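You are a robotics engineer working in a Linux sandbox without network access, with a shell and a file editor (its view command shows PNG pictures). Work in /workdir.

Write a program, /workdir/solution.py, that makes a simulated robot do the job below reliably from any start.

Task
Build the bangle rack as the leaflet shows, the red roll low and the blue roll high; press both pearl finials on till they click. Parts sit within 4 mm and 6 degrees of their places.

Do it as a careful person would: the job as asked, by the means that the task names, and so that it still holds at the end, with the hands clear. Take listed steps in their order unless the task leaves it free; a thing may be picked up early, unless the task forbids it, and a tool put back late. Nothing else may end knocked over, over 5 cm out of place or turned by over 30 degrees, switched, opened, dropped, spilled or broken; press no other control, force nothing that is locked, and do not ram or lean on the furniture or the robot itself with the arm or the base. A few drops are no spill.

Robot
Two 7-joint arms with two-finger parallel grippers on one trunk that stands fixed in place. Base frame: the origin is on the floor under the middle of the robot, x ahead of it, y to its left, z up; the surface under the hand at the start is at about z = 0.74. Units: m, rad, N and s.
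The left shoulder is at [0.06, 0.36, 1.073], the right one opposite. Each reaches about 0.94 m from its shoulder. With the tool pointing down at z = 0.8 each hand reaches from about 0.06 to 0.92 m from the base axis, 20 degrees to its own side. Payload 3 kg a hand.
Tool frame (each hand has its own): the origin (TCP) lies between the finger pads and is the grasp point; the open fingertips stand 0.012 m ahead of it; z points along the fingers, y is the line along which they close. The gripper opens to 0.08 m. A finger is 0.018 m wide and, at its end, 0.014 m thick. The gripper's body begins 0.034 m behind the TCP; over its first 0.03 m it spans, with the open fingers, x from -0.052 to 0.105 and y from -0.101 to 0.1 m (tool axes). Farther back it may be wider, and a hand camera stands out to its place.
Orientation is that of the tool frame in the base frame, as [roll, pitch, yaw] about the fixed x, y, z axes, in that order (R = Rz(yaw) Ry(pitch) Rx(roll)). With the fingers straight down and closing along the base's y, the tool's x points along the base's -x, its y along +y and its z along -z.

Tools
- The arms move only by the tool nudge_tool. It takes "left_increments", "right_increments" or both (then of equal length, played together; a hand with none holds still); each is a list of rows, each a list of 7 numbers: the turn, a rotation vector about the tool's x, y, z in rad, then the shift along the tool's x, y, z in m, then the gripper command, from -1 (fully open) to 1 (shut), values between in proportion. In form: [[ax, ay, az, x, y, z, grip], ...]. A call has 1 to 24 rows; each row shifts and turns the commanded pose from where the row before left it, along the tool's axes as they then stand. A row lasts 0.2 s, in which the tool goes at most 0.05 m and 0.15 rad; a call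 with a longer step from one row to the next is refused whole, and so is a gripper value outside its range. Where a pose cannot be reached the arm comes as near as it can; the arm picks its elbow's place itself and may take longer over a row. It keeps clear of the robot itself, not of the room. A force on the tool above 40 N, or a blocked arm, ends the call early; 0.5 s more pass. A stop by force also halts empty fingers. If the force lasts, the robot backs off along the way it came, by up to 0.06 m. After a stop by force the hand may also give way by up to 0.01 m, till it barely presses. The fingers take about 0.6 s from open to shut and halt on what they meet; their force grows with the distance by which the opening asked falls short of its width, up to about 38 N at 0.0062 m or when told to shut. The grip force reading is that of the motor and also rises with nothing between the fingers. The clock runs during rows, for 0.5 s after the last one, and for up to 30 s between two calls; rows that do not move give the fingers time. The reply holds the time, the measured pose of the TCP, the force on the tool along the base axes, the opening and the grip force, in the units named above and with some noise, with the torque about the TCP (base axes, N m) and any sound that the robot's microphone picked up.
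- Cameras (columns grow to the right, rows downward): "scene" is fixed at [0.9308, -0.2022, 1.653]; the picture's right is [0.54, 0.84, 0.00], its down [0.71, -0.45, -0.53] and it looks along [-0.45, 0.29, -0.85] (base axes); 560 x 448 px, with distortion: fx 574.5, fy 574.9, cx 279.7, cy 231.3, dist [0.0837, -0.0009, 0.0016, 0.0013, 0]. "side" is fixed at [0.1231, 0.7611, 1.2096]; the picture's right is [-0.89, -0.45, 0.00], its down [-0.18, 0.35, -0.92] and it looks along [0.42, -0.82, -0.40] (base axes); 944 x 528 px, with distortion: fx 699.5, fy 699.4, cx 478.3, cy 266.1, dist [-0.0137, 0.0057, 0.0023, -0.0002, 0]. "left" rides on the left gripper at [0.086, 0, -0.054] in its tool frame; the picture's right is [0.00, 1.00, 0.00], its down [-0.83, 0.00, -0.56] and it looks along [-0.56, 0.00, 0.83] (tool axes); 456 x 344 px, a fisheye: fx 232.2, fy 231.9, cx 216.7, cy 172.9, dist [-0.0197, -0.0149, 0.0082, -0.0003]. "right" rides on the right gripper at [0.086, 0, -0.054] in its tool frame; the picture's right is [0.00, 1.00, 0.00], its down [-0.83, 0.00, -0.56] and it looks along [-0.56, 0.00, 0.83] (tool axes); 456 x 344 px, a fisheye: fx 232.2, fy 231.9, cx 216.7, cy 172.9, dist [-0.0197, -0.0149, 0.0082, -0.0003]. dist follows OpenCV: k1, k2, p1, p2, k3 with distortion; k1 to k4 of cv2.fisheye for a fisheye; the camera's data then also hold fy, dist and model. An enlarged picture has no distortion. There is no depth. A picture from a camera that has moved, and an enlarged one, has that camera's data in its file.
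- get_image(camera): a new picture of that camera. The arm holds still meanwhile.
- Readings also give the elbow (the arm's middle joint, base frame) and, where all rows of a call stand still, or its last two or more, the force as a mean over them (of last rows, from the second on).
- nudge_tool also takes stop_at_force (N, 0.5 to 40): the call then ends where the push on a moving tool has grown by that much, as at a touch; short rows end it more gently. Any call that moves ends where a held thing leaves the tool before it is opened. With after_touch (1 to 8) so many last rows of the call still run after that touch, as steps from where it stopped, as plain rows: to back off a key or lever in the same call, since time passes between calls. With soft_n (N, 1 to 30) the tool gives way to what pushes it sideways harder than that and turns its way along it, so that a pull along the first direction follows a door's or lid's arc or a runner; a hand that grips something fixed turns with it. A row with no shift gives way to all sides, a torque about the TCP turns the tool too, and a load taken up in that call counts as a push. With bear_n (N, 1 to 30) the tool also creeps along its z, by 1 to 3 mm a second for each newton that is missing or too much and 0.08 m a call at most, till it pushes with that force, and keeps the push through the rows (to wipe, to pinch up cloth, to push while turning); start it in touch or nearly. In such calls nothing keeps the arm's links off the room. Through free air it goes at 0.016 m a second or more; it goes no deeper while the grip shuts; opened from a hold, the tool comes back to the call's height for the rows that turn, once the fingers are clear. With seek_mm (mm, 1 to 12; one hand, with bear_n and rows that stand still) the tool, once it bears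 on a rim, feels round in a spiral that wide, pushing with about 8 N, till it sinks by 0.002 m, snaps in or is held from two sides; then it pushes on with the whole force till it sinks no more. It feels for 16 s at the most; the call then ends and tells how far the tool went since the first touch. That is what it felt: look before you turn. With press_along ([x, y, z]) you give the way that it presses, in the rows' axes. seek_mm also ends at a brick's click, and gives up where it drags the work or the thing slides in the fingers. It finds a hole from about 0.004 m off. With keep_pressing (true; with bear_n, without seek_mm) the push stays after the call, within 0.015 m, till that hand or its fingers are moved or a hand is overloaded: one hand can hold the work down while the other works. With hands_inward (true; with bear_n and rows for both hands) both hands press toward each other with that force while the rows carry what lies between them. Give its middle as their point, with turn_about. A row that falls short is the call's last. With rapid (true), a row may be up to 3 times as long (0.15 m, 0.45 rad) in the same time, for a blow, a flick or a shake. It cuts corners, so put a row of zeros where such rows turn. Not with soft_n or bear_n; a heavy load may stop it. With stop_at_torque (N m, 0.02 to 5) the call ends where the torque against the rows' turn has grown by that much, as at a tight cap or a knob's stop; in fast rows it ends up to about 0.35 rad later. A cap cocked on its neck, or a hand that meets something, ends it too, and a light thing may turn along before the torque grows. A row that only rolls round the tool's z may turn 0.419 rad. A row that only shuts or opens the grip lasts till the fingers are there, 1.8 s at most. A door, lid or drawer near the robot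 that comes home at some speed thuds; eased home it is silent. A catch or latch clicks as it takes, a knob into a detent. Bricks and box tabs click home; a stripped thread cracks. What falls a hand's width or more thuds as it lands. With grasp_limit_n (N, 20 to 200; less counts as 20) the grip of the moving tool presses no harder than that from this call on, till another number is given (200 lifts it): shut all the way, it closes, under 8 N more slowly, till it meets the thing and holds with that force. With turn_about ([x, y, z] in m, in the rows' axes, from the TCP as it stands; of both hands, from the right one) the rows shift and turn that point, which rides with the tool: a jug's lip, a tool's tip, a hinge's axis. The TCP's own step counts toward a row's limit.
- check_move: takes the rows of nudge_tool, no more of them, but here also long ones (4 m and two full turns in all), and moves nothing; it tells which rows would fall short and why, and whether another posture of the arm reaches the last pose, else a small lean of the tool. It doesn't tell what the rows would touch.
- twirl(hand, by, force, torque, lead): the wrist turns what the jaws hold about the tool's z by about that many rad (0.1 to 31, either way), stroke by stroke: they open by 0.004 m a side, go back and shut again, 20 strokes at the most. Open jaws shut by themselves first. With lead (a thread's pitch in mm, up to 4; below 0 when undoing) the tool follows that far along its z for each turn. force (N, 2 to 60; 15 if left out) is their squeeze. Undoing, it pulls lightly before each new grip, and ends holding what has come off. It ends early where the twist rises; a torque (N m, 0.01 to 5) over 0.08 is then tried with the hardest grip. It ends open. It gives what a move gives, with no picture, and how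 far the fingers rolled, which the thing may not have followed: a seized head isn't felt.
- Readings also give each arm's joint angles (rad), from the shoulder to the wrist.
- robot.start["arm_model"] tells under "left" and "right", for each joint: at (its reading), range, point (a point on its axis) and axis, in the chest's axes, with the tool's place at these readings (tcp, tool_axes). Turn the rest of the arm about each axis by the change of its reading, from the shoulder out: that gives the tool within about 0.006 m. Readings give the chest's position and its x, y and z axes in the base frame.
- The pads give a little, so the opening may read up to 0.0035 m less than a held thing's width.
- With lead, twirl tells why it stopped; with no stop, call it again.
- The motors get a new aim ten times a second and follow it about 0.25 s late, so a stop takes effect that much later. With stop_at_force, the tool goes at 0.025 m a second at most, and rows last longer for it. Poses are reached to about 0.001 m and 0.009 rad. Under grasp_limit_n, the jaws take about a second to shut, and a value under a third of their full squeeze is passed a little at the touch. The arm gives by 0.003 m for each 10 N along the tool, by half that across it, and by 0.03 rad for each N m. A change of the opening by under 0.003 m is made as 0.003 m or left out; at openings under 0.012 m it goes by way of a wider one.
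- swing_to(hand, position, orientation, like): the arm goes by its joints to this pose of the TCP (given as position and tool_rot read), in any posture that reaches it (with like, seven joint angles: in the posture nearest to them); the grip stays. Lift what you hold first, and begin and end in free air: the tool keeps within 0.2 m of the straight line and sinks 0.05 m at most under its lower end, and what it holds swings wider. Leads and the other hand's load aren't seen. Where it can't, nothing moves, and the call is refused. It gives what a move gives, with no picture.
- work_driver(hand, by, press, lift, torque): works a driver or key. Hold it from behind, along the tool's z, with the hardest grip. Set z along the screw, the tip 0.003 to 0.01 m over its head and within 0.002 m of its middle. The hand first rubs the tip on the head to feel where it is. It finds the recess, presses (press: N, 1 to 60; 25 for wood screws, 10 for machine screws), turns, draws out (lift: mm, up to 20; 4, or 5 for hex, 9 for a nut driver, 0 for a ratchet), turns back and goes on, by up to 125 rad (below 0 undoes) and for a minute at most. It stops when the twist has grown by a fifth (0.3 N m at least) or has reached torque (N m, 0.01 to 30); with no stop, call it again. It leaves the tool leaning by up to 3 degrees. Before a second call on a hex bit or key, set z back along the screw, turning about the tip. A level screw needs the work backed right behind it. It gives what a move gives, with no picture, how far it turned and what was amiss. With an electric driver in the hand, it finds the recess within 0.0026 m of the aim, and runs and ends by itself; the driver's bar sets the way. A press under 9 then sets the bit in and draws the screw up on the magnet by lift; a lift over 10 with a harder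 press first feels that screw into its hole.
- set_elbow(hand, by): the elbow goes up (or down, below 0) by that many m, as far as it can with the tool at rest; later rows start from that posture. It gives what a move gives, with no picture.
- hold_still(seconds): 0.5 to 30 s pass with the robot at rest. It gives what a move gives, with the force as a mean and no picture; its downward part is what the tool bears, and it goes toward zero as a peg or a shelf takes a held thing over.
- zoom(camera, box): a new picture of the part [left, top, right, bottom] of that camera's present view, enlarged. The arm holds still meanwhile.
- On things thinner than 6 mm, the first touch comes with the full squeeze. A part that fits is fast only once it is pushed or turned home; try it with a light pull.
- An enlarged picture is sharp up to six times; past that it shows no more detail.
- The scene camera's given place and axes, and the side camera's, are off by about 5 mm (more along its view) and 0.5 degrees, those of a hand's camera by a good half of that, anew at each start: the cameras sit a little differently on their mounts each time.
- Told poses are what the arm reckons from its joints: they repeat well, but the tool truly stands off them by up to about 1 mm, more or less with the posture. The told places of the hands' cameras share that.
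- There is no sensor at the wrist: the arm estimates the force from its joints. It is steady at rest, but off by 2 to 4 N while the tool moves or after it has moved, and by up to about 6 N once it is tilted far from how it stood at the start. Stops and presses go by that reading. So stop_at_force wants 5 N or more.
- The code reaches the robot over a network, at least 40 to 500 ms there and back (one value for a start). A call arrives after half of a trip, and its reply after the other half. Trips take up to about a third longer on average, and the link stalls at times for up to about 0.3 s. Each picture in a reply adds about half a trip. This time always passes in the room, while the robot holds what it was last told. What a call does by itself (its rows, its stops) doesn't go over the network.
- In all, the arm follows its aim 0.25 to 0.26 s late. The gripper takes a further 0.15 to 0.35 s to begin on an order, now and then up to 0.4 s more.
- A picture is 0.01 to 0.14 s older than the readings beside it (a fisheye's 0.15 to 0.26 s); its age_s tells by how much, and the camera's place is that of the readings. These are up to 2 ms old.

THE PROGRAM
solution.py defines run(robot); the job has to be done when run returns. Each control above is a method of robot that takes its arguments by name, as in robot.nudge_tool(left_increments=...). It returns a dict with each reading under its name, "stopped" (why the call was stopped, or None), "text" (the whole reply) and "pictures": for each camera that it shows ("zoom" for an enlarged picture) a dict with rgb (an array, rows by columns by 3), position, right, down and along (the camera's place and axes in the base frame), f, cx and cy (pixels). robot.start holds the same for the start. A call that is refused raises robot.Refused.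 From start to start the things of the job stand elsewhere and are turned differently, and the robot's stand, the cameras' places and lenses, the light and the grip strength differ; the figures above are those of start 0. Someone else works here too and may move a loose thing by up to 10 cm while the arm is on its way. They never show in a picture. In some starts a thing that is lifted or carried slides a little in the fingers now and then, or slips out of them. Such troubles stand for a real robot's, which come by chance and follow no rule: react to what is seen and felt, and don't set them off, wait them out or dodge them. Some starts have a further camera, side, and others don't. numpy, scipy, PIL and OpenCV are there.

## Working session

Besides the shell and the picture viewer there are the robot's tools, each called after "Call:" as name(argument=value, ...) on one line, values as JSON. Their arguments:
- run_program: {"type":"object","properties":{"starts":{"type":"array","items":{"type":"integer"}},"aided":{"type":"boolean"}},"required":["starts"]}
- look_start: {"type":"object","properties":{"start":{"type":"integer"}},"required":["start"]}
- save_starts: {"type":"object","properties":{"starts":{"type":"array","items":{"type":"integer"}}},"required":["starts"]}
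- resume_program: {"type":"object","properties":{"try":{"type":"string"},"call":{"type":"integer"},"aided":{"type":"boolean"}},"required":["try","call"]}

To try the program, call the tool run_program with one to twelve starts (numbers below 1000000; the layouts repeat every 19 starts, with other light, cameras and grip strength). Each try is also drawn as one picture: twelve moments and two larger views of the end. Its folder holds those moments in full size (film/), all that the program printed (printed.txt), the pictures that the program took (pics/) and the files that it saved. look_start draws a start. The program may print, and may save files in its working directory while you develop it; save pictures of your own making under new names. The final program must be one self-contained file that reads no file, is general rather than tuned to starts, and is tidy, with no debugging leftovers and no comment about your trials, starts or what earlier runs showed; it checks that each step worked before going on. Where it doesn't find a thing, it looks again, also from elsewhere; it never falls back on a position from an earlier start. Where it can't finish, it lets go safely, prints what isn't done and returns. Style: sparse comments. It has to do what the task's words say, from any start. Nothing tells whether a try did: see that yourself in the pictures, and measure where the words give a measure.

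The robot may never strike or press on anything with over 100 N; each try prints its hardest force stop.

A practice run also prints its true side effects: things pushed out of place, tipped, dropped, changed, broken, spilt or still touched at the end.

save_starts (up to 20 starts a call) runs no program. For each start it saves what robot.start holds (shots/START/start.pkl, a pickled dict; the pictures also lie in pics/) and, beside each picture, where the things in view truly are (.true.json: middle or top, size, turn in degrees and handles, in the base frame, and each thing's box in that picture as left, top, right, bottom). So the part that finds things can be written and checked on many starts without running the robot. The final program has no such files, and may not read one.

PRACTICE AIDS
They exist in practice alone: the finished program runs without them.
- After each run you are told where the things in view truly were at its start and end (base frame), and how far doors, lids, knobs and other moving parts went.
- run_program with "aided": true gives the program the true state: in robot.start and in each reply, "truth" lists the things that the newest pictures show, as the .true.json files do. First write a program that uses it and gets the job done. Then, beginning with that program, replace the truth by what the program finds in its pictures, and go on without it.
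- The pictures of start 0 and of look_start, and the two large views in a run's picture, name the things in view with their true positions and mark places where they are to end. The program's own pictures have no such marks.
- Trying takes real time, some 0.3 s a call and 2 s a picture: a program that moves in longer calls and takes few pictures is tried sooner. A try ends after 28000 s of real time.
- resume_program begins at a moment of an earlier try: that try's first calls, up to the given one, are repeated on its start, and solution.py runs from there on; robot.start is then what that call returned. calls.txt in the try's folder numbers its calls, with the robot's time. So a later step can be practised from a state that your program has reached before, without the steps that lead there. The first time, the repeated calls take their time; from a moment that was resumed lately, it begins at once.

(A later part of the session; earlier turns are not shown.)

```bash
cd /workdir/dev; ls; wc -l s1_geom.py s2_see.py s2b_find.py s3_arm.py s4_parts.py s5_job.py; cat mk.sh; cat s1_geom.py
```

```text
P.pkl
b1.py
b2.py
b3.py
bak
base.py
cam.py
dbg.py
dbg2.py
drop.py
e1.py
e2.py
e3.py
e4.py
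e5.py
e6.py
e7.py
ed.py
ends037.png
extra.py
fb.py
fb2.py
fin.pkl
fin2.pkl
fin3.pkl
final.py
final_029.py
final_037.py
leaf.py
lib.py
m1.py
m2.py
m3.py
mk.sh
o0.txt
o1.txt
o2.txt
o3.txt
only.py
res.py
rows9.txt
s1_geom.py
s2_see.py
s2b_find.py
s3_arm.py
s4_parts.py
s5_job.py
sc0.png
sc1.png
sc2.png
sd0.png
sd1.png
sd2.png
sd3.png
sheet.py
sheet2.py
shove.py
slip.py
solution_017.py
stress.py
t1.py
t10.py
t11.py
t12.py
t13.py
t14.py
t14b.py
t15.py
t16.py
t17.py
t2.py
t20.py
t21.py
t22.py
t23.py
t24.py
t25.py
t26.py
t27.py
t28.py
t29.py
t3.py
t30.py
t31.py
t32.py
t33.py
t34.py
t35.py
t36.py
t37.py
t38.py
t39.py
t4.py
t40.py
t41.py
t42.py
t43.py
t44.py
t45.py
t46.py
t47.py
t48.py
t5.py
t50.py
t51.py
t52.py
t53.py
t54.py
t55.py
t56.py
t57.py
t58.py
t6.py
t60.py
t61.py
t62.py
t63.py
t64.py
t65.py
t66.py
t67.py
t68.py
t69.py
t7.py
t70.py
t8.py
t9.py
v.png
v2003.png
   358 s1_geom.py
   212 s2_see.py
   261 s2b_find.py
   363 s3_arm.py
   339 s4_parts.py
   786 s5_job.py
  2319 total
cd /workdir/dev; cat s1_geom.py s2_see.py s2b_find.py s3_arm.py s4_parts.py s5_job.py > final.py; cat final.py dbg.py dbg2.py $1 > ../solution.py; python3 -m py_compile ../solution.py
"""Builds the bangle rack: ends into the plinth, tie rail, red roll, blue roll, two finials.

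Places are kept in the board's frame: origin on the work board under the plinth's middle,
x away from the robot, y to its left, z up. Poses are 4 x 4 matrices.
"""
import copy
from itertools import islice, product

import cv2
import numpy as np
from scipy.ndimage import uniform_filter1d
from scipy.signal import fftconvolve
from scipy.spatial.transform import Rotation

MM = 1e-3
PI = np.pi
inv = np.linalg.inv
norm = np.linalg.norm

BOARD_HEIGHT = 0.752
TABLE = -12 * MM
PLINTH_TOP = 22 * MM
HOLDER_TOP = 17 * MM
WALL_Y = -0.65
SLOT_Y = 75 * MM
TAB = 18 * MM
SEAT = PLINTH_TOP - TAB
PEG = np.array([60, 0, 141]) * MM
END_TOP = 133 * MM
RAIL_FLOOR = 99 * MM
RAIL_NOTCH = 14 * MM
ROLL_NOTCH = {'red': (-42 * MM, 78 * MM), 'blue': (42 * MM, 118 * MM)}
ROLL_R, ROLL_HALF, AXLE_R, AXLE_HALF = 15 * MM, 68 * MM, 5 * MM, 91 * MM
RIBS_R = 14.6 * MM
PEARL_R, PEARL_FLAT = 9 * MM, 7 * MM
TIP = 12 * MM
HIGH = 0.25
APPROACH, SLANT = 0.03, 0.06
SAG = 0.02


class Trouble(Exception):
    pass


class OutOfReach(Trouble):
    pass


MISHAPS = Trouble, ArithmeticError, ValueError, cv2.error


# ---------------------------------------------------------------- geometry

def pose(p=(0, 0, 0), r=(0, 0, 0)):
    T = np.eye(4)
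    T[:3, :3] = Rotation.from_rotvec(np.array(r, float)).as_matrix()
    T[:3, 3] = p
    return T


def pose6(x):
    return pose(x[:3], x[3:6])


def frame(axes, p):
    u, _, v = np.linalg.svd(np.array(axes, float).T)
    T = np.eye(4)
    T[:3, :3], T[:3, 3] = u @ v, p
    return T


def placed(x, y, z=0.0, yaw=0.0):
    return pose((x, y, z), (0, 0, yaw))


def raised(T, dz):
    return pose((0, 0, dz)) @ T


def turn_about(p, r):
    return pose(p, r) @ pose(np.negative(p))


def turn_of(T):
    return Rotation.from_matrix(T[:3, :3]).as_rotvec()


def apply(T, X):
    return np.asarray(X) @ T[:3, :3].T + T[:3, 3]


def unit(v):
    return v / np.maximum(norm(v, axis=-1, keepdims=True), 1e-12)


def wrap(a):
    return (a + PI) % (2 * PI) - PI


def columns(rows):
    return [np.array(column) for column in zip(*rows)]


DOWN = pose(r=(0, PI, 0))


def hand_pose(p, yaw=0.0, lean=(0.0, 0.0)):
    """Fingers down, the camera looking along yaw; lean[1] < 0 points the fingers that way too."""
    return pose(p, (0, 0, yaw)) @ pose(r=(lean[0], lean[1], 0)) @ DOWN


def tilt_of(hand):
    return np.arccos(np.clip(-np.asarray(hand)[..., 2, 2], -1, 1))


class Boxes:
    """A set of oriented boxes."""

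    def __init__(self, frames=(), halves=()):
        self.frames = np.array(frames, float).reshape(-1, 4, 4)
        self.halves = np.array(halves, float).reshape(-1, 3)

    @staticmethod
    def of(*spans):
        """From (x0, x1, y0, y1, z0, z1) in mm."""
        s = np.array(spans, float).reshape(-1, 3, 2) * MM
        return Boxes([pose(c) for c in s.mean(2)], np.abs(s[..., 1] - s[..., 0]) / 2)

    def __add__(self, other):
        return Boxes(np.concatenate([self.frames, other.frames]), np.concatenate([self.halves, other.halves]))

    def at(self, T):
        return Boxes(T @ self.frames, self.halves)

    def local(self, X):
        return (X[None] - self.frames[:, None, :3, 3]) @ self.frames[:, :3, :3]

    def distance(self, X):
        if not len(self.halves):
            return np.full(len(X), 1.0)
        d = np.abs(self.local(X)) - self.halves[:, None]
        return (norm(np.maximum(d, 0), axis=2) + np.minimum(d.max(2), 0)).min(0)

    def hide(self, X, eye, shrink=0.6 * MM):
        if not len(self.halves):
            return np.zeros(len(X), bool)
        a = self.local(X)
        d = self.local(eye[None]) - a
        d[np.abs(d) < 1e-9] = 1e-9
        h = self.halves[:, None] - shrink
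        t0, t1 = (-h - a) / d, (h - a) / d
        enter, leave = np.minimum(t0, t1).max(2), np.maximum(t0, t1).min(2)
        return ((enter < leave) & (leave > 0) & (enter < 1)).any(0)

    def gaps(self, other, most):
        """For each of these boxes, how far it is at least from the other set (by separating axes)."""
        gaps = np.full(len(self.halves), most)
        t = other.local(self.frames[:, :3, 3])
        to_middles = norm(np.maximum(np.abs(t) - other.halves[:, None], 0), axis=2)
        m, n = np.nonzero(to_middles < norm(self.halves, axis=1) + most)
        t, a, b = t[m, n], other.halves[m], self.halves[n]
        R = other.frames[m, :3, :3].transpose(0, 2, 1) @ self.frames[n, :3, :3]
        A = np.abs(R)
        gap = np.maximum((np.abs(t) - a - (A * b[:, None]).sum(2)).max(1),
                         (np.abs((R * t[..., None]).sum(1)) - b - (A * a[..., None]).sum(1)).max(1))
        for i, i1, i2 in ((0, 1, 2), (1, 2, 0), (2, 0, 1)):
            for j, j1, j2 in ((0, 1, 2), (1, 2, 0), (2, 0, 1)):
                apart = (np.abs(t[:, i2] * R[:, i1, j] - t[:, i1] * R[:, i2, j]) - a[:, i1] * A[:, i2, j]
                         - a[:, i2] * A[:, i1, j] - b[:, j1] * A[:, i, j2] - b[:, j2] * A[:, i, j1])
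                length = np.sqrt(np.maximum(1 - R[:, i, j] ** 2, 1e-9))
                gap = np.where(length > 0.05, np.maximum(gap, apart / length), gap)
        np.minimum.at(gaps, n, gap)
        return gaps

    def corners(self):
        signs = np.array(list(product((-1, 1), repeat=3)))
        return (signs * self.halves[:, None]) @ self.frames[:, :3, :3].transpose(0, 2, 1) + self.frames[:, None, :3, 3]

    def skin(self, count=300):
        """Points spread evenly over the surface, and their normals."""
        random = np.random.default_rng(0)
        areas = (self.halves.prod(1, keepdims=True) / self.halves).ravel()
        box, axis = np.divmod(random.choice(len(areas), 12 * count, p=areas / areas.sum()), 3)
        out = np.eye(3)[axis] * random.choice([-1, 1], (len(box), 1))
        local = np.where(out == 0, random.uniform(-1, 1, out.shape), out) * self.halves[box]
        points, normals = [np.einsum('nij,nj->ni', self.frames[box, :3, :3], v) for v in (local, out)]
        points += self.frames[box, :3, 3]
        keep = np.flatnonzero(self.distance(points + 0.2 * MM * normals) > 0.1 * MM)[:count]
        return points[keep], normals[keep]

    def lowest(self, poses):
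        up = np.einsum('...i,bij->...bj', poses[..., 2, :], self.frames)
        return (up[..., 3] - (np.abs(up[..., :3]) * self.halves).sum(-1)).min(-1)

    def clearance(self, poses, other, most=0.02):
        """The gap to the other set with these boxes at each of the poses."""
        flat = np.reshape(poses, (-1, 1, 4, 4))
        out = [np.zeros(0)]
        for i in range(0, len(flat), 200):
            part = flat[i:i + 200]
            moved = Boxes(part @ self.frames, np.tile(self.halves, (len(part), 1)))
            out.append(moved.gaps(other, most).reshape(len(part), -1).min(1))
        return np.concatenate(out).reshape(np.shape(poses)[:-2])


class Shape:
    """A solid with points along its edges, for fitting to pictures."""
    roughness = 0.4 * MM

    def __init__(self, edges, boxes, step=3.0):
        self.boxes = boxes
        self.skin = boxes.skin()
        rows = []
        for a, b, n1, n2 in edges:
            a, b = np.array(a, float), np.array(b, float)
            length = norm(b - a)
            if length < 4:
                continue
            spare = min(0.35, 2.0 / length)
            for t in np.linspace(spare, 1 - spare, max(2, int(length / step))):
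                rows.append([(a + t * (b - a)) * MM, (b - a) / length, n1, n2])
        self.points, self.tangents, self.n1, self.n2 = np.array(rows, float).transpose(1, 0, 2)

    def outline(self, eye):
        return self.points, self.tangents

    def rim(self, count):
        """Points on the edges, their tangents and the sides that they show to."""
        i = np.linspace(0, len(self.points) - 1, count).astype(int)
        return self.points[i], self.tangents[i], unit(self.n1 + self.n2)[i]

    def visible(self, eye):
        v = unit(eye - self.points)
        f1, f2 = np.sum(v * self.n1, 1), np.sum(v * self.n2, 1)
        return (np.maximum(f1, f2) > 0.05) & ~self.boxes.hide(self.points, eye)


class Roll:
    """A thick cylinder on a thin axle, along x."""
    roughness = 0.9 * MM

    def __init__(self):
        half = ROLL_HALF / MM
        body = Boxes.of((-half, half, -15, 15, -6.2, 6.2))
        body = sum((body.at(pose(r=(k * PI / 4, 0, 0))) for k in range(4)), Boxes())
        self.boxes, self.skin = body + Boxes.of((-91, 91, -5, 5, -5, 5)), body.skin()
        stub = np.linspace(ROLL_HALF + 3 * MM, AXLE_HALF - 2 * MM, 8)
        lines = [(x, RIBS_R) for x in np.linspace(-1, 1, 26) * (ROLL_HALF - 3 * MM)]
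        lines += [(x, AXLE_R) for x in np.concatenate([stub, -stub])]
        self.lines = np.array([(x, r, s) for x, r in lines for s in (1, -1)])
        rims = (ROLL_HALF, RIBS_R, 32), (ROLL_HALF, AXLE_R, 20), (AXLE_HALF, AXLE_R, 20)
        self.rims = np.array([(s * x, r, a) for s in (1, -1) for x, r, n in rims for a in np.arange(n) * 2 * PI / n])
        self.points = self.outline(np.array([0, 0, 1.0]))[0][::3]

    def outline(self, eye):
        x, r, s = self.lines.T
        grazing = s * np.arccos(np.minimum(r / np.hypot(eye[1], eye[2]), 1))
        x, r, a = np.concatenate([np.stack([x, r, grazing], 1), self.rims]).T
        a = a + np.arctan2(eye[2], eye[1])
        tangents = np.stack([0 * a, -np.sin(a), np.cos(a)], 1)
        tangents[:len(s)] = 1, 0, 0
        return np.stack([x, r * np.cos(a), r * np.sin(a)], 1), tangents

    def rim(self, count):
        return np.zeros((3, 1, 3))

    def visible(self, eye):
        P = self.outline(eye)[0]
        v = eye - P
        side, cap = np.sum(v[:, 1:] * P[:, 1:], 1) > -1e-9, v[:, 0] * P[:, 0] > 0
        thick, root = norm(P[:, 1:], axis=1) > 2 * AXLE_R, np.isclose(np.abs(P[:, 0]), ROLL_HALF)
        seen = np.where(root, np.where(thick, side != cap, side & cap), side | cap)
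        t = (np.sign(P[:, 0]) * ROLL_HALF - P[:, 0]) / (v[:, 0] + 1e-12)
        behind = ~thick & (t > 1e-6) & (norm((P + t[:, None] * v)[:, 1:], axis=1) < ROLL_R + MM)
        return seen & ~behind & ~(thick & root & cap & (np.abs(np.cross(P, eye)[:, 0]) < 7 * MM * norm(eye[1:])))


class Pearl:
    """A ball; its flat and its hole face along -z."""
    roughness = 0.4 * MM

    def __init__(self):
        cube = Boxes.of((-9, 9, -3.8, 3.8, -7, 9))
        self.boxes = sum((cube.at(placed(0, 0, 0, k * PI / 4)) for k in range(4)), Boxes())
        self.points = np.concatenate([np.eye(3), -np.eye(3)]) * PEARL_R

    def outline(self, eye):
        d = norm(eye)
        u = unit(np.cross(eye, [0.61, 0.79, 0.03]))
        v = np.cross(eye / d, u)
        a = (np.arange(48) * PI / 24)[:, None]
        ring = np.cos(a) * u + np.sin(a) * v
        return eye * (PEARL_R / d) ** 2 + ring * PEARL_R * np.sqrt(1 - (PEARL_R / d) ** 2), np.cross(eye / d, ring)

    def visible(self, eye):
        return self.outline(eye)[0][:, 2] > -PEARL_FLAT


def plate_edges(corners, half):
    """Edges of a plate in the x-z plane; corners run anticlockwise."""
    c = np.array(corners, float)
    d = unit(np.roll(c, -1, 0) - c)
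    out = np.stack([d[:, 1], 0 * d[:, 0], -d[:, 0]], 1)
    edges = []
    for i, (a, b) in enumerate(zip(c, np.roll(c, -1, 0))):
        edges += [((a[0], s * half, a[1]), (b[0], s * half, b[1]), out[i], (0, s, 0)) for s in (1, -1)]
        if d[i - 1, 0] * d[i, 1] - d[i - 1, 1] * d[i, 0] > 0.9:
            edges.append(((a[0], -half, a[1]), (a[0], half, a[1]), out[i - 1], out[i]))
    return edges


def rim_edges(cx, cy, hx, hy, z):
    c = [(cx - hx, cy - hy, z), (cx + hx, cy - hy, z), (cx + hx, cy + hy, z), (cx - hx, cy + hy, z)]
    return [(c[i - 1], c[i], (0, 0, 1), (0, 0, 1)) for i in range(4)]


def notch(x, half, top, floor, bevel=2):
    return [(x + half + bevel, top), (x + half, top - np.sign(top - floor) * bevel), (x + half, floor),
            (x - half, floor), (x - half, top - np.sign(top - floor) * bevel), (x - half - bevel, top)]


PLINTH = Shape(rim_edges(0, 0, 70, 100, 22) + rim_edges(0, 75, 25.5, 4.5, 22) + rim_edges(0, -75, 25.5, 4.5, 22),
               Boxes.of((-70, 70, -100, 100, 0, 22)))
BOARD = Shape(rim_edges(0, 0, 140, 280, 0), Boxes.of((-140, 140, -280, 280, -12, 0)), step=8)
END = Shape(plate_edges([(-23, 0), (23, 0), (25, 2), (25, 18), (70, 18), (70, 133)]
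                        + notch(42, 5.6, 133, 118) + [(20, 133), (20, 113)]
                        + notch(0, 2.5, 113, 99) + [(-20, 113), (-20, 93)]
                        + notch(-42, 5.6, 93, 78) + [(-56, 93), (-60, 89), (-60, 18), (-25, 18), (-25, 2)], 4),
            Boxes.of((-25, 25, -4, 4, 0, 20), (-60, 70, -4, 4, 18, 78), (-60, -47.6, -4, 4, 76, 93),
                     (-36.4, 70, -4, 4, 76, 93), (-20, 70, -4, 4, 91, 99), (-20, -2.5, -4, 4, 97, 113),
                     (2.5, 70, -4, 4, 97, 113), (20, 70, -4, 4, 111, 118), (20, 36.4, -4, 4, 116, 133),
                     (47.6, 70, -4, 4, 116, 133), (57.5, 62.5, -2.5, 2.5, 131, 141)))
RAIL = Shape(plate_edges([(-95, 0)] + notch(-75, 4.5, 0, 14)[::-1] + notch(75, 4.5, 0, 14)[::-1]
                         + [(95, 0), (95, 28), (-95, 28)], 2),
             Boxes.of((-95, 95, -2, 2, 14, 28), (-70.5, 70.5, -2, 2, 0, 16), (-95, -79.5, -2, 2, 0, 16),
                      (79.5, 95, -2, 2, 0, 16)))
ROLL, PEARL = Roll(), Pearl()
FIXTURES = Boxes.of(*[span for s in (1, -1) for span in (
    (5, 75, s * 154.5, s * 166.5, 0, 18), (5, 75, s * 133.5, s * 145.5, 0, 18),
    (-120.5, -112.5, s * 28, s * 52, 0, 12), (-107.5, -99.5, s * 28, s * 52, 0, 12),
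    *[(x - 5, x + 5, s * (y - 3), s * (y + 3), 0, 7) for x in (-30, 70) for y in (222, 248)],
    *[(x - 3.5, x + 3.5, s * (y - 3.5), s * (y + 3.5), 0, 14)
      for x, y in ((-74.5, 85), (74.5, 85), (-55, 104.5), (55, 104.5))],
    (-97, -93, s * 148, s * 152, 0, 5))])
LEAFLET = Boxes.of((-4, 30, -220, 220, -5, 335)).at(pose(r=(0, 0.62, 0))) + Boxes.of((0, 200, -215, 215, 0, 4))
ROOM = Boxes.of((-600, 600, -900, 900, -60, TABLE / MM), (-600, 600, -900, WALL_Y / MM, -60, 900))


def gripper(width, camera=True):
    """The hand as boxes in the tool frame."""
    w = width / MM / 2
    fingers = [span for s in (1, -1) for span in
               ((-9, 9, s * w, s * (w + 14), -8, 12), (-10, 10, s * (w + 3), s * (w + 20), -16, -7),
                (-10.5, 10.5, s * (w + 6), s * (w + 27), -36, -15))]
    mount = [(66, 106, -20, 20, -85, -34), (20, 80, -10, 10, -112, -62)] if camera else []
    return Boxes.of(*fingers, (-32, 32, -101, 101, -105, -34), (-53, -20, -24, 24, -90, -34),
                    (-55, 55, -55, 55, -290, -105), *mount)
```

```bash
cd /workdir/dev; cat s2_see.py
```

```text
# ---------------------------------------------------------------- pictures

class Eye:
    """A camera: the error of its mount, and the board's pose in the base frame as it reckons it."""

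    def __init__(self, name, picture):
        self.name = name
        self.first = picture
        self.mount = np.eye(4)
        self.board = np.eye(4)


def told_pose(picture):
    return frame([picture[k] for k in ('right', 'down', 'along')], picture['position'])


def lens(picture, c):
    """Pixels of points given in the camera's axes."""
    k = picture.get('dist')
    if k is not None and picture.get('model') == 'fisheye':
        r = np.hypot(c[..., 0], c[..., 1]) + 1e-12
        t = np.minimum(np.arctan2(r, c[..., 2]), 1.5)
        g = t * (1 + t ** 2 * (k[0] + t ** 2 * (k[1] + t ** 2 * (k[2] + t ** 2 * k[3])))) / r
        x, y = c[..., 0] * g, c[..., 1] * g
    else:
        z = np.maximum(c[..., 2], 1e-4)
        x, y = c[..., 0] / z, c[..., 1] / z
        if k is not None:
            r2 = np.minimum(x * x + y * y, 2.0)
            g = 1 + r2 * (k[0] + r2 * (k[1] + r2 * k[4]))
            x, y = (x * g + 2 * k[2] * x * y + k[3] * (r2 + 2 * x * x),
                    y * g + k[2] * (r2 + 2 * y * y) + 2 * k[3] * x * y)
    return np.stack([picture['f'] * x + picture['cx'], picture.get('fy', picture['f']) * y + picture['cy']], -1)


class View:
    def __init__(self, eye, picture, hands=None, told=None):
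        self.eye, self.picture = eye, picture
        self.hands = hands or Boxes()
        self.told = told_pose(picture) if told is None else told
        self.rgb = np.asarray(picture['rgb'])[..., :3].astype(np.float32)
        self.soft = cv2.GaussianBlur(self.rgb, (0, 0), 0.8)
        self.size = np.array(self.rgb.shape[1::-1])

    @property
    def camera(self):
        return inv(self.eye.board) @ self.told @ self.eye.mount

    @property
    def place(self):
        return self.camera[:3, 3]

    def project(self, X):
        return lens(self.picture, apply(inv(self.camera), X))

    def inside(self, q, margin=3):
        return (q >= margin).all(-1) & (q <= self.size - 1 - margin).all(-1)

    def clear(self, X, blockers):
        return self.inside(self.project(X)) & ~blockers.hide(X, self.place) & ~self.hands.hide(X, self.place, -2 * MM)

    def scale(self, X):
        """Pixels per metre at X."""
        c = apply(inv(self.camera), X)
        return self.picture['f'] / (norm(c, axis=-1) if self.picture.get('model') == 'fisheye' else c[..., 2])

    def sample(self, q, image=None):
        q = q.astype(np.float32)
        return cv2.remap(self.soft if image is None else image, q[..., 0], q[..., 1], cv2.INTER_LINEAR,
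                         borderMode=cv2.BORDER_REPLICATE)

    def plan(self, xs, ys, z):
        """The picture laid out on a level plane (rows along x), and where it holds something."""
        X = np.stack(np.broadcast_arrays(xs[:, None], ys[None], z), -1)
        q = self.project(X)
        return self.sample(q, self.rgb), self.inside(q, 1)


def edge_search(view, q, normal, reach):
    """Offsets from q along the normals to the strongest edge nearby, and which of them are clear."""
    s = np.arange(-np.ceil(reach) - 1, np.ceil(reach) + 1.01, 0.5)
    tangent = normal[:, ::-1] * [1, -1]
    line = q[:, None] + s[None, :, None] * normal[:, None]
    profile = sum(view.sample(line + k * tangent[:, None]) for k in (-2, -1, 0, 1, 2)) / 5
    slope = (profile[:, 2:] - profile[:, :-2]) / (profile.mean(1, keepdims=True) + 25)
    grey = slope.mean(2, keepdims=True)
    g = norm(grey + 2 * (slope - grey), axis=2)
    s = s[1:-1]
    peak = (g[:, 1:-1] >= g[:, :-2]) & (g[:, 1:-1] >= g[:, 2:])
    worth = np.where(peak, np.sqrt(g[:, 1:-1]) * np.exp(-0.5 * (s[1:-1] / reach) ** 2), 0)
    k = worth.argmax(1) + 1
    i = np.arange(len(q))
    a, b, c = g[i, k - 1], g[i, k], g[i, k + 1]
    clear = peak[i, k - 1] & (b > 0.03)
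    return s[k] + np.where(clear, 0.25 * (a - c) / np.minimum(a - 2 * b + c, -1e-6), 0), clear


class Fit:
    """Moves x till the shapes' edges lie on the pictures' edges.

    terms: (view, shape, between, blockers); between(x) is the shape's pose in the camera's axes.
    """

    def __init__(self, terms, sigma, reaches, start=None):
        sigma = np.array(sigma, float)
        x = np.zeros(len(sigma)) if start is None else np.array(start, float)
        for reach in reaches:
            found = [self.measure(term, x, reach) for term in terms]
            self.count = sum(f[0] for f in found)
            found = [f[1:] for f in found if len(f) > 1]
            if not found:
                self.x, self.share, self.spread = x, 0.0, sigma
                return
            soft = np.concatenate([np.maximum(reach * 0.3, 0.5 / f[5]) for f in found])
            for _ in range(3):
                r = self.misses(found, x)
                J = np.stack([(self.misses(found, x + d) - r) / 1e-5 for d in np.eye(len(x)) * 1e-5], 1)
                w = 0.1 / (soft ** 2 + r ** 2)
                H = J.T @ (J * w[:, None]) + np.diag(sigma ** -2)
                x = x - np.linalg.solve(H, J.T @ (w * r) + x / sigma ** 2)
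        self.x = x
        self.spread = np.sqrt(np.diag(inv(H)))
        self.rest = self.misses(found, x)
        spare = 0.4 * MM * (len({id(f[0]) for f in found}) > 1)
        near = np.concatenate([np.maximum(f[1].roughness + spare, 0.9 / f[5]) for f in found])
        self.share = np.sum(np.abs(self.rest) < near) / max(self.count, 1)

    @staticmethod
    def measure(term, x, reach):
        view, shape, between, blockers = term
        T = between(x)
        eye = inv(T)[:3, 3]
        P, tangents = shape.outline(eye)
        c = apply(T, P)
        q = lens(view.picture, c)
        along = lens(view.picture, apply(T, P + tangents * MM)) - q
        camera = view.camera
        scale = view.picture['f'] / np.maximum(c[:, 2], 0.01)
        seen = shape.visible(eye) & view.inside(q, 5) & (c[:, 2] > 0.02) & (norm(along, axis=1) > 0.15 * MM * scale)
        i = np.flatnonzero(seen)
        world = apply(camera, c[i])
        i = i[~(blockers.hide(world, camera[:3, 3]) | view.hands.hide(world, camera[:3, 3], -1.5 * MM))]
        if len(i) < 3:
            return (len(i),)
        normal = unit(along[i])[:, ::-1] * [1, -1]
        offset, clear = edge_search(view, q[i], normal, max(1.5, reach * np.median(scale[i])))
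        hit = q[i] + offset[:, None] * normal
        return len(i), view, shape, between, i[clear], (hit[clear], normal[clear]), scale[i][clear]

    @staticmethod
    def misses(found, x):
        out = []
        for view, shape, between, i, (hit, normal), scale in found:
            T = between(x)
            P = shape.outline(inv(T)[:3, 3])[0][i]
            out.append(np.sum((lens(view.picture, apply(T, P)) - hit) * normal, 1) / scale)
        return np.concatenate(out)


def reaches_from(first):
    steps = [first]
    while steps[-1] > 0.7 * MM:
        steps.append(steps[-1] * 0.65)
    return [first] + steps + steps[-1:]


def fit_group(views, things, about, sigma, reach, blockers, start=None):
    """One small motion about a frame that brings (shape, pose) things onto the pictures."""
    terms = [(v, shape, lambda x, C=inv(v.camera) @ about, B=inv(about) @ T: C @ pose6(x) @ B, blockers)
             for v in views for shape, T in things]
    fit = Fit(terms, sigma, reaches_from(reach), start)
    fit.motion = about @ pose6(fit.x) @ inv(about)
    return fit


def fit_part(views, shape, guess, sigma, reach, blockers, pivot=(0, 0, 0), start=None):
    """The pose of one part near a guess; sigma is in the part's axes, turns are about the pivot."""
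    fit = fit_group(views, [(shape, guess)], guess @ pose(pivot), sigma, reach, blockers, start)
    fit.pose = fit.motion @ guess
    return fit


def tints(rgb):
    log = np.log(rgb + 8)
    return np.stack([log[..., 0] - log[..., 2], log[..., 0] - log[..., 1]], -1).astype(np.float32)


def match_board(view, xs, ys, yaws):
    """Best (score, pose) of the board by its colours, among middles on the grid xs, ys."""
    step = xs[1] - xs[0]
    n = int(0.2 / step)
    pad = np.arange(-n, n + 1) * step
    wide = [np.concatenate([v[0] + pad[:n], v, v[-1] + pad[n + 1:]]) for v in (xs, ys)]
    plan, there = view.plan(wide[0], wide[1], 0.6 * PLINTH_TOP)
    image = np.clip(tints(plan), -0.5, 1.3)
    image[~there] = np.median(image[there], 0) if there.any() else 0
    best = (-1.0, np.eye(4))
    for yaw in yaws:
        u = pad[:, None] * np.cos(yaw) + pad[None] * np.sin(yaw)
        v = -pad[:, None] * np.sin(yaw) + pad[None] * np.cos(yaw)
        model = np.zeros(u.shape + (2,), np.float32)
        model[np.abs(u) > 0.14] = 0.5, 0.18
        model[(np.abs(u) < 0.07) & (np.abs(v) < 0.1)] = 0.8, 0.5
        model[(np.abs(u + 0.11) < 0.004) & (np.abs(v) < 0.095)] = 0.2, 0.6
        mask = ((np.abs(u) < 0.155) & (np.abs(v) < 0.128)).astype(np.float32)
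        score = np.nan_to_num(cv2.matchTemplate(image, model, cv2.TM_CCOEFF_NORMED, mask=mask), posinf=0, neginf=0)
        i, j = np.unravel_index(score.argmax(), score.shape)
        if score[i, j] > best[0]:
            best = (score[i, j], placed(xs[i], ys[j], 0, yaw))
    return best
```

```bash
cd /workdir/dev; cat s2b_find.py
```

```text
# ---------------------------------------------------------------- finding things

def surface_at(p):
    x, y = np.abs(np.asarray(p)[..., 0]), np.abs(np.asarray(p)[..., 1])
    return np.where((x < 0.07) & (y < 0.1), PLINTH_TOP, np.where((x < 0.14) & (y < 0.28), 0.0, TABLE))[()]


def landing(eye, through, height):
    """Where a ray first passes that high over the plinth, an end's holder, the board or the table."""
    for z in (PLINTH_TOP, HOLDER_TOP, 0.0, TABLE):
        p = eye + (through - eye) * (z + height - eye[2]) / (through[2] - eye[2])
        if surface_at(p) >= z or z == HOLDER_TOP and abs(p[0] - 0.04) < 0.035 and abs(abs(p[1]) - 0.15) < 0.015:
            return p


def pale_spots(view, blockers):
    """Places that may be finials, as (strength, point), the likeliest first."""
    xs, ys = np.arange(-0.31, 0.36, 0.002), np.arange(-0.62, 0.62, 0.002)
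    plan, there = view.plan(xs, ys, 2 * MM)
    light = np.log(plan[..., 2] + 0.3 * plan[..., 1] + 15)
    soft = cv2.GaussianBlur(light, (0, 0), 1.0)
    round_about = [np.roll(soft, (round(7 * np.cos(a)), round(7 * np.sin(a))), (0, 1)) for a in np.arange(12) * PI / 6]
    round_about = np.sort(round_about, 0)
    strength = (cv2.GaussianBlur(light, (0, 0), 1.8) - (round_about[8] + round_about[10]) / 2) * there
    i, j = np.nonzero((strength == cv2.dilate(strength, np.ones((11, 11)))) & (strength > 0.03))
    points = np.reshape([landing(view.place, np.array([x, y, 2 * MM]), 8 * MM) for x, y in zip(xs[i], ys[j])], (-1, 3))
    free = view.clear(points, blockers) & (view.scale(points) > 330) & (blockers.distance(points) > 5 * MM)
    return sorted(zip(strength[i, j][free], points[free]), key=lambda spot: -spot[0])


def likely_spots(views, blockers):
    """The pale spots of all views, ranked by how well the views that see them agree."""
    spots = [pale_spots(view, blockers) for view in views]
    ranked = []
    for _, p in [spot for found in spots for spot in found[:8]]:
        strengths = [max([s for s, q in found if norm(q - p) < 0.016], default=0) for view, found in zip(views, spots)
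                     if view.clear(p[None], blockers)[0] and view.scale(p) > 330]
        ranked.append((sum(strengths) / (len(strengths) + 0.7), p))
    best = []
    for strength, p in sorted(ranked, key=lambda r: -r[0]):
        if strength > 0.055 and all(norm(p - q) > 0.02 for q in best):
            best.append(p)
    return best


def find_ball(view, near, reach, blockers):
    """The middle of a finial within reach of a point, or None."""
    ray = unit(near - view.place)
    u = unit(np.cross(ray, [0.61, 0.79, 0.03]))
    v = np.cross(ray, u)
    step = 0.4 * MM
    grid = np.arange(-reach - 11 * MM, reach + 11 * MM, step)
    q = view.project(near + grid[:, None, None] * u + grid[None, :, None] * v)
    patch = cv2.GaussianBlur(np.log(view.sample(q) + 15), (0, 0), 1.0)
    slope = (np.gradient(patch, axis=0) + 1j * np.gradient(patch, axis=1)) * view.inside(q)[..., None]
    size = np.sqrt((np.abs(slope) ** 2).mean(2)) + 0.008
    k = np.arange(-27, 28) * step
    at = k[:, None] + 1j * k[None]
    ring = np.exp(-0.5 * ((np.abs(at) - PEARL_R) / (0.4 * MM)) ** 2)
    score = fftconvolve((slope ** 2).mean(2) / size ** 2, ring * np.exp(-2j * np.angle(at)), 'valid').real / ring.sum()
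    sharp = score - cv2.GaussianBlur(score, (0, 0), 4.0)
    peaks = np.argwhere(sharp == cv2.dilate(sharp, np.ones((5, 5))))
    best = (1.0, None)
    for i, j in sorted(peaks, key=lambda peak: -sharp[tuple(peak)])[:4]:
        guess = frame([u, v, ray], near + grid[i + 27] * u + grid[j + 27] * v)
        fit = fit_part([view], PEARL, guess, [0.002, 0.002, 0.008, 1e-6, 1e-6, 1e-6], 0.8 * MM, blockers)
        in_range = abs(norm(fit.pose[:3, 3] - view.place) / norm(near - view.place) - 1) < 0.1
        if fit.share > 0.6 and fit.count > 15 and in_range and fit.share + score[i, j] > best[0]:
            best = fit.share + score[i, j], fit.pose[:3, 3]
    return best[1]


def meeting(sightings):
    """The point nearest to the rays of (view, middle) sightings, and how far they pass from it."""
    A, b = np.zeros((3, 3)), np.zeros(3)
    for view, middle in sightings:
        ray = unit(middle - view.place)
        weight = (np.eye(3) - 0.995 * np.outer(ray, ray)) / norm(middle - view.place) ** 2
        A, b = A + weight, b + weight @ middle
    p = np.linalg.solve(A, b)
    return p, max(norm(np.cross(p - middle, unit(middle - view.place))) for view, middle in sightings)


def find_hole(sightings, blockers):
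    """The way a finial's hole faces and how plainly it shows, as a dark spot or as a cut in the outline."""
    n = np.arange(4000) + 0.5
    z, a = 1 - n / 2000, n * PI * (3 - np.sqrt(5))
    ways = np.stack([np.sqrt(1 - z * z) * np.cos(a), np.sqrt(1 - z * z) * np.sin(a), z], 1)
    a, t = (np.arange(12) * PI / 6)[:, None], np.linspace(-4, 4, 9)[:, None]
    score = np.zeros(len(ways))
    for view, middle in sightings:
        eye, light = unit(view.place - middle), np.log(view.soft + 10)
        facing = (ways @ eye)[:, None, None]
        across = unit(np.cross(ways, eye))[:, None]
        out, ring = np.cross(eye, across), np.cos(a) * across + np.sin(a) * np.cross(ways[:, None], across)

        def at(offset):
            return view.sample(view.project(middle + offset * MM), light)

        inner, mid, outer = [at(ways[:, None] * depth + ring * radius).mean(2)
                             for depth, radius in ((6.3, 1), (6.3, 2.2), (7, 4.8))]
        dark = np.sort(outer, 1)[:, :6].mean(1) - (inner.mean(1) + 2 * mid.mean(1)) / 3
        flat = 7 * np.sqrt(1 - facing ** 2) + np.abs(facing) * np.sqrt(5.4 ** 2 - t ** 2)
        cut, whole = [norm(at(across * t + out * (r + 0.4)) - at(across * t + out * (r - 0.4)), axis=2).mean(1)
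                      for r in (flat, np.sqrt(81 - t ** 2))]
        face_on, side_on = [view.inside(view.project(X)) & ~blockers.hide(X, view.place, -2 * MM)
                            for X in (middle + ways * PEARL_FLAT, middle + out[:, 0] * PEARL_R)]
        score += face_on * np.clip(facing.ravel() * 5 - 1, 0, 1) * np.clip(dark / 0.25, -0.3, 2)
        score += side_on * np.clip(4 - 10 * np.abs(facing.ravel()), 0, 1) * np.clip(
            (cut - whole) / (np.median(whole) + 0.05), -1, 1)
    return ways[score.argmax()], score.max()


def find_leaflet(views, blockers):
    """The pose of the leaflet's lower edge, where pale paper begins on the wooden table."""
    xs, ys = np.arange(0.1, 0.4, 0.002), np.arange(-0.5, 0.5, 0.01)
    X = np.stack(np.broadcast_arrays(xs[:, None], ys[None], TABLE), -1)
    total, count = 0, 0
    for view in views:
        tint = np.clip(tints(view.plan(xs, ys, TABLE)[0])[..., 0], -0.1, 0.7)
        seen = view.clear(X.reshape(-1, 3), blockers).reshape(tint.shape)
        step = cv2.blur(np.roll(tint, 3, 0) - np.roll(tint, -3, 0), (1, 3))
        seen &= np.roll(seen, 4, 0) & np.roll(seen, -4, 0)
        total, count = total + np.clip(step, -0.1, 0.25) * seen, count + seen
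    step = total / (count + 0.3)
    best = (-1.0, None)
    for yaw in np.radians(np.arange(-30, 30.1, 1.0)):
        shift = np.round(-np.tan(yaw) * ys / 0.002).astype(int)
        sheared = np.take_along_axis(step, np.clip(np.arange(len(xs))[:, None] + shift, 0, len(xs) - 1), 0)
        score = uniform_filter1d(sheared, int(round(42 * np.cos(yaw))), 1, mode='constant')
        i, j = np.unravel_index(score.argmax(), score.shape)
        if score[i, j] > best[0]:
            best = score[i, j], placed(xs[i] - np.tan(yaw) * ys[j], ys[j], TABLE, yaw)
    return best


def coloured(rgb, colour):
    r, g, b = np.moveaxis(rgb + 4, -1, 0)
    if colour == 'red':
        return (r > 2.8 * g) & (r > 2.5 * b) & (r > 35)
    if colour == 'blue':
        return (b > 1.9 * r) & (b > 1.25 * g) & (b > 30)
    if colour == 'pink':
        return (r > 1.2 * g) & (r < 2.9 * g) & (b > 1.07 * g) & (r > b) & (r > 50)
    return (b < 0.82 * g) & (np.log(r / g) < 0.03 + 0.7 * np.log(g / b)) & (g > 40)


def flattened(view, colour):
    """The view with the roll's ribs and shading painted over."""
    flat = copy.copy(view)
    mask = cv2.morphologyEx(coloured(view.soft, colour).astype(np.uint8), cv2.MORPH_CLOSE, np.ones((3, 3)))
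    paint = (220, 0, 0) if colour == 'red' else (0, 30, 220)
    flat.soft = cv2.GaussianBlur(np.where(mask[..., None] > 0, np.float32(paint), view.rgb), (0, 0), 0.8)
    return flat


class Evidence:
    """A view laid out on the board's plane.

    image: 1 where it shows the colour, -1 where not and 0 where that tells nothing; lines: the edges' directions.
    """
    step = 0.002
    xs, ys = np.arange(-0.6, 0.6, step), np.arange(-0.9, 0.9, step)

    def __init__(self, view, colour, blockers, alike):
        self.eye = view.place
        plan, there = view.plan(self.xs, self.ys, 0.0)
        shows, hidden = coloured(plan, colour), self.shadow(blockers + view.hands) | ~there
        idle = np.where(shows, self.shadow(alike) | ~there, hidden)
        if colour == 'wood':
            idle |= shows & ~self.shadow(BOARD.boxes, -2)
        self.image = cv2.GaussianBlur(np.where(idle, 0, 2 * shows - 1).astype(np.float32), (0, 0), 1.2)
        light = cv2.GaussianBlur(np.log(plan + 15), (0, 0), 0.6)
        slope = np.gradient(light, axis=1) + 1j * np.gradient(light, axis=0)
        lines = -(slope ** 2).mean(2) / ((np.abs(slope) ** 2).mean(2) + 0.025 ** 2) * ~hidden
        self.lines = cv2.GaussianBlur(np.dstack([lines.real, lines.imag]).astype(np.float32), (0, 0), 1.0)

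    def cells(self, X):
        x, y, z = self.eye.tolist()
        stretch = z / self.step / np.maximum(z - X[..., 2], 0.01)
        return np.stack([(X[..., 1] - y) * stretch + float(y - self.ys[0]) / self.step,
                         (X[..., 0] - x) * stretch + float(x - self.xs[0]) / self.step], -1).astype(np.float32)

    def shadow(self, boxes, grow=1):
        mask = np.zeros((len(self.xs), len(self.ys)), np.uint8)
        for corners in boxes.corners():
            if corners[:, 2].min() < self.eye[2] - 0.01:
                cv2.fillConvexPoly(mask, cv2.convexHull(np.round(self.cells(corners)).astype(np.int32)), 1)
        return (cv2.dilate if grow > 0 else cv2.erode)(mask, np.ones((3, 3)), iterations=abs(grow)) > 0

    def at(self, X):
        return cv2.remap(self.image, self.cells(X), None, cv2.INTER_LINEAR)

    def along(self, X, tangents):
        """How well edges run along the tangents there."""
        cells = self.cells(X)
        u, v = np.moveaxis(self.cells(X + MM * tangents) - cells, -1, 0)
        lines = cv2.remap(self.lines, cells, None, cv2.INTER_LINEAR)
        return (lines[..., 0] * (u * u - v * v) + lines[..., 1] * 2 * u * v) / (u * u + v * v + 0.05)

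    def random_points(self, count, random):
        """Points on rays that show the colour, mostly low ones."""
        i, j = np.nonzero(self.image > 0.5)
        if len(i) < 30:
            return np.zeros((0, 3))
        k = random.integers(len(i), size=count)
        on_plane = np.stack([self.xs[i[k]], self.ys[j[k]], 0 * k], 1)
        return on_plane + (self.eye - on_plane) * (TABLE + 0.17 * random.random((count, 1)) ** 2) / self.eye[2]


def hunt(shape, twins, edges, evidence):
    """The poses in which the shape best covers the patches of its colour and their edges, however it lies."""
    random = np.random.default_rng(0)
    middle = shape.skin[0].mean(0)
    points, normals = np.float32([shape.skin[0] - middle, shape.skin[1]])
    rim, tangents, sides = np.float32(shape.rim(150)) - np.float32([middle, np.zeros(3), np.zeros(3)])[:, None]

    def scores(R, p, count, weight):
        turn, p = np.float32(R.transpose(0, 2, 1)), np.float32(p[:, None])
        X, N = points[:count] @ turn + p, normals[:count] @ turn
        over = X[..., 2] - surface_at(X)
        total = -len(evidence) * (np.clip(-over / 0.005 - 0.3, 0, 2).mean(1) + np.clip(over.min(1) - 0.02, 0, 0.04))
        for seen in evidence:
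            to_eye = seen.eye - p[:, 0]
            nearness = 0.09 / np.maximum((to_eye ** 2).sum(1), 0.03) * (p[:, 0, 2] < 0.17)
            facing = np.float32(unit(to_eye)[..., None])
            total += nearness * (seen.at(X) * np.maximum(N @ facing, 0)[..., 0]).mean(1)
            if weight:
                shown = (sides @ turn @ facing)[..., 0] > -0.2
                total += np.sqrt(nearness) * weight * (seen.along(rim @ turn + p, tangents @ turn) * shown).mean(1)
        return total

    def climb(R, p, spreads, *detail):
        for spread in spreads:
            steps = random.normal(size=(len(p), 24, 6)) * spread * (random.random((len(p), 24, 6)) < 0.5)
            steps[:, 0] = 0
            turns = Rotation.from_rotvec(0.3 * steps[..., 3:].reshape(-1, 3)).as_matrix()
            R, p = R[:, None] @ turns.reshape(-1, 24, 3, 3), p[:, None] + 0.015 * steps[..., :3]
            score = scores(R.reshape(-1, 3, 3), p.reshape(-1, 3), *detail).reshape(-1, 24)
            i = np.argsort(-score.max(1))[:max(10, int(0.9 * len(p)))]
            R, p, score = R[i, score.argmax(1)[i]], p[i, score.argmax(1)[i]], score.max(1)[i]
        return R, p, score

    seeds = np.concatenate([seen.random_points(30000 // len(evidence), random) for seen in evidence])
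    seeds = seeds[(np.abs(seeds[:, :2]) < (0.38, 0.62)).all(1)]
    if not len(seeds):
        return []
    seeds = seeds[np.argsort(-sum(seen.at(seeds[None])[0] for seen in evidence))[:15000]]
    angles = random.uniform(-PI, PI, (len(seeds), 3))
    angles[0::3, 0], angles[0::3, 1], angles[1::3, 0] = np.sign(angles[0::3, 0]) * PI / 2, 0, 0
    R = Rotation.from_euler('xyz', angles).as_matrix()
    p = seeds - 0.8 * np.einsum('nij,nj->ni', R, points[random.integers(len(points), size=len(seeds))])
    best = np.argsort(-scores(R, p, 100, 0))[:700]
    R, p, _ = climb(R[best], p[best], 0.87 ** np.arange(5), 100, 0)
    R, p, _ = climb(R, p, 0.55 * 0.93 ** np.arange(16), 150, edges)
    R, p = (R[:12, None] @ np.array(twins)[:, :3, :3]).reshape(-1, 3, 3), np.repeat(p[:12], len(twins), 0)
    R, p, score = climb(R, p, 0.55 * 0.91 ** np.arange(28), 300, edges)
    good = score > max(0.03, 0.7 * score[0])
    return [frame(axes.T, place - axes @ middle) for axes, place in zip(R[good], p[good])]
```

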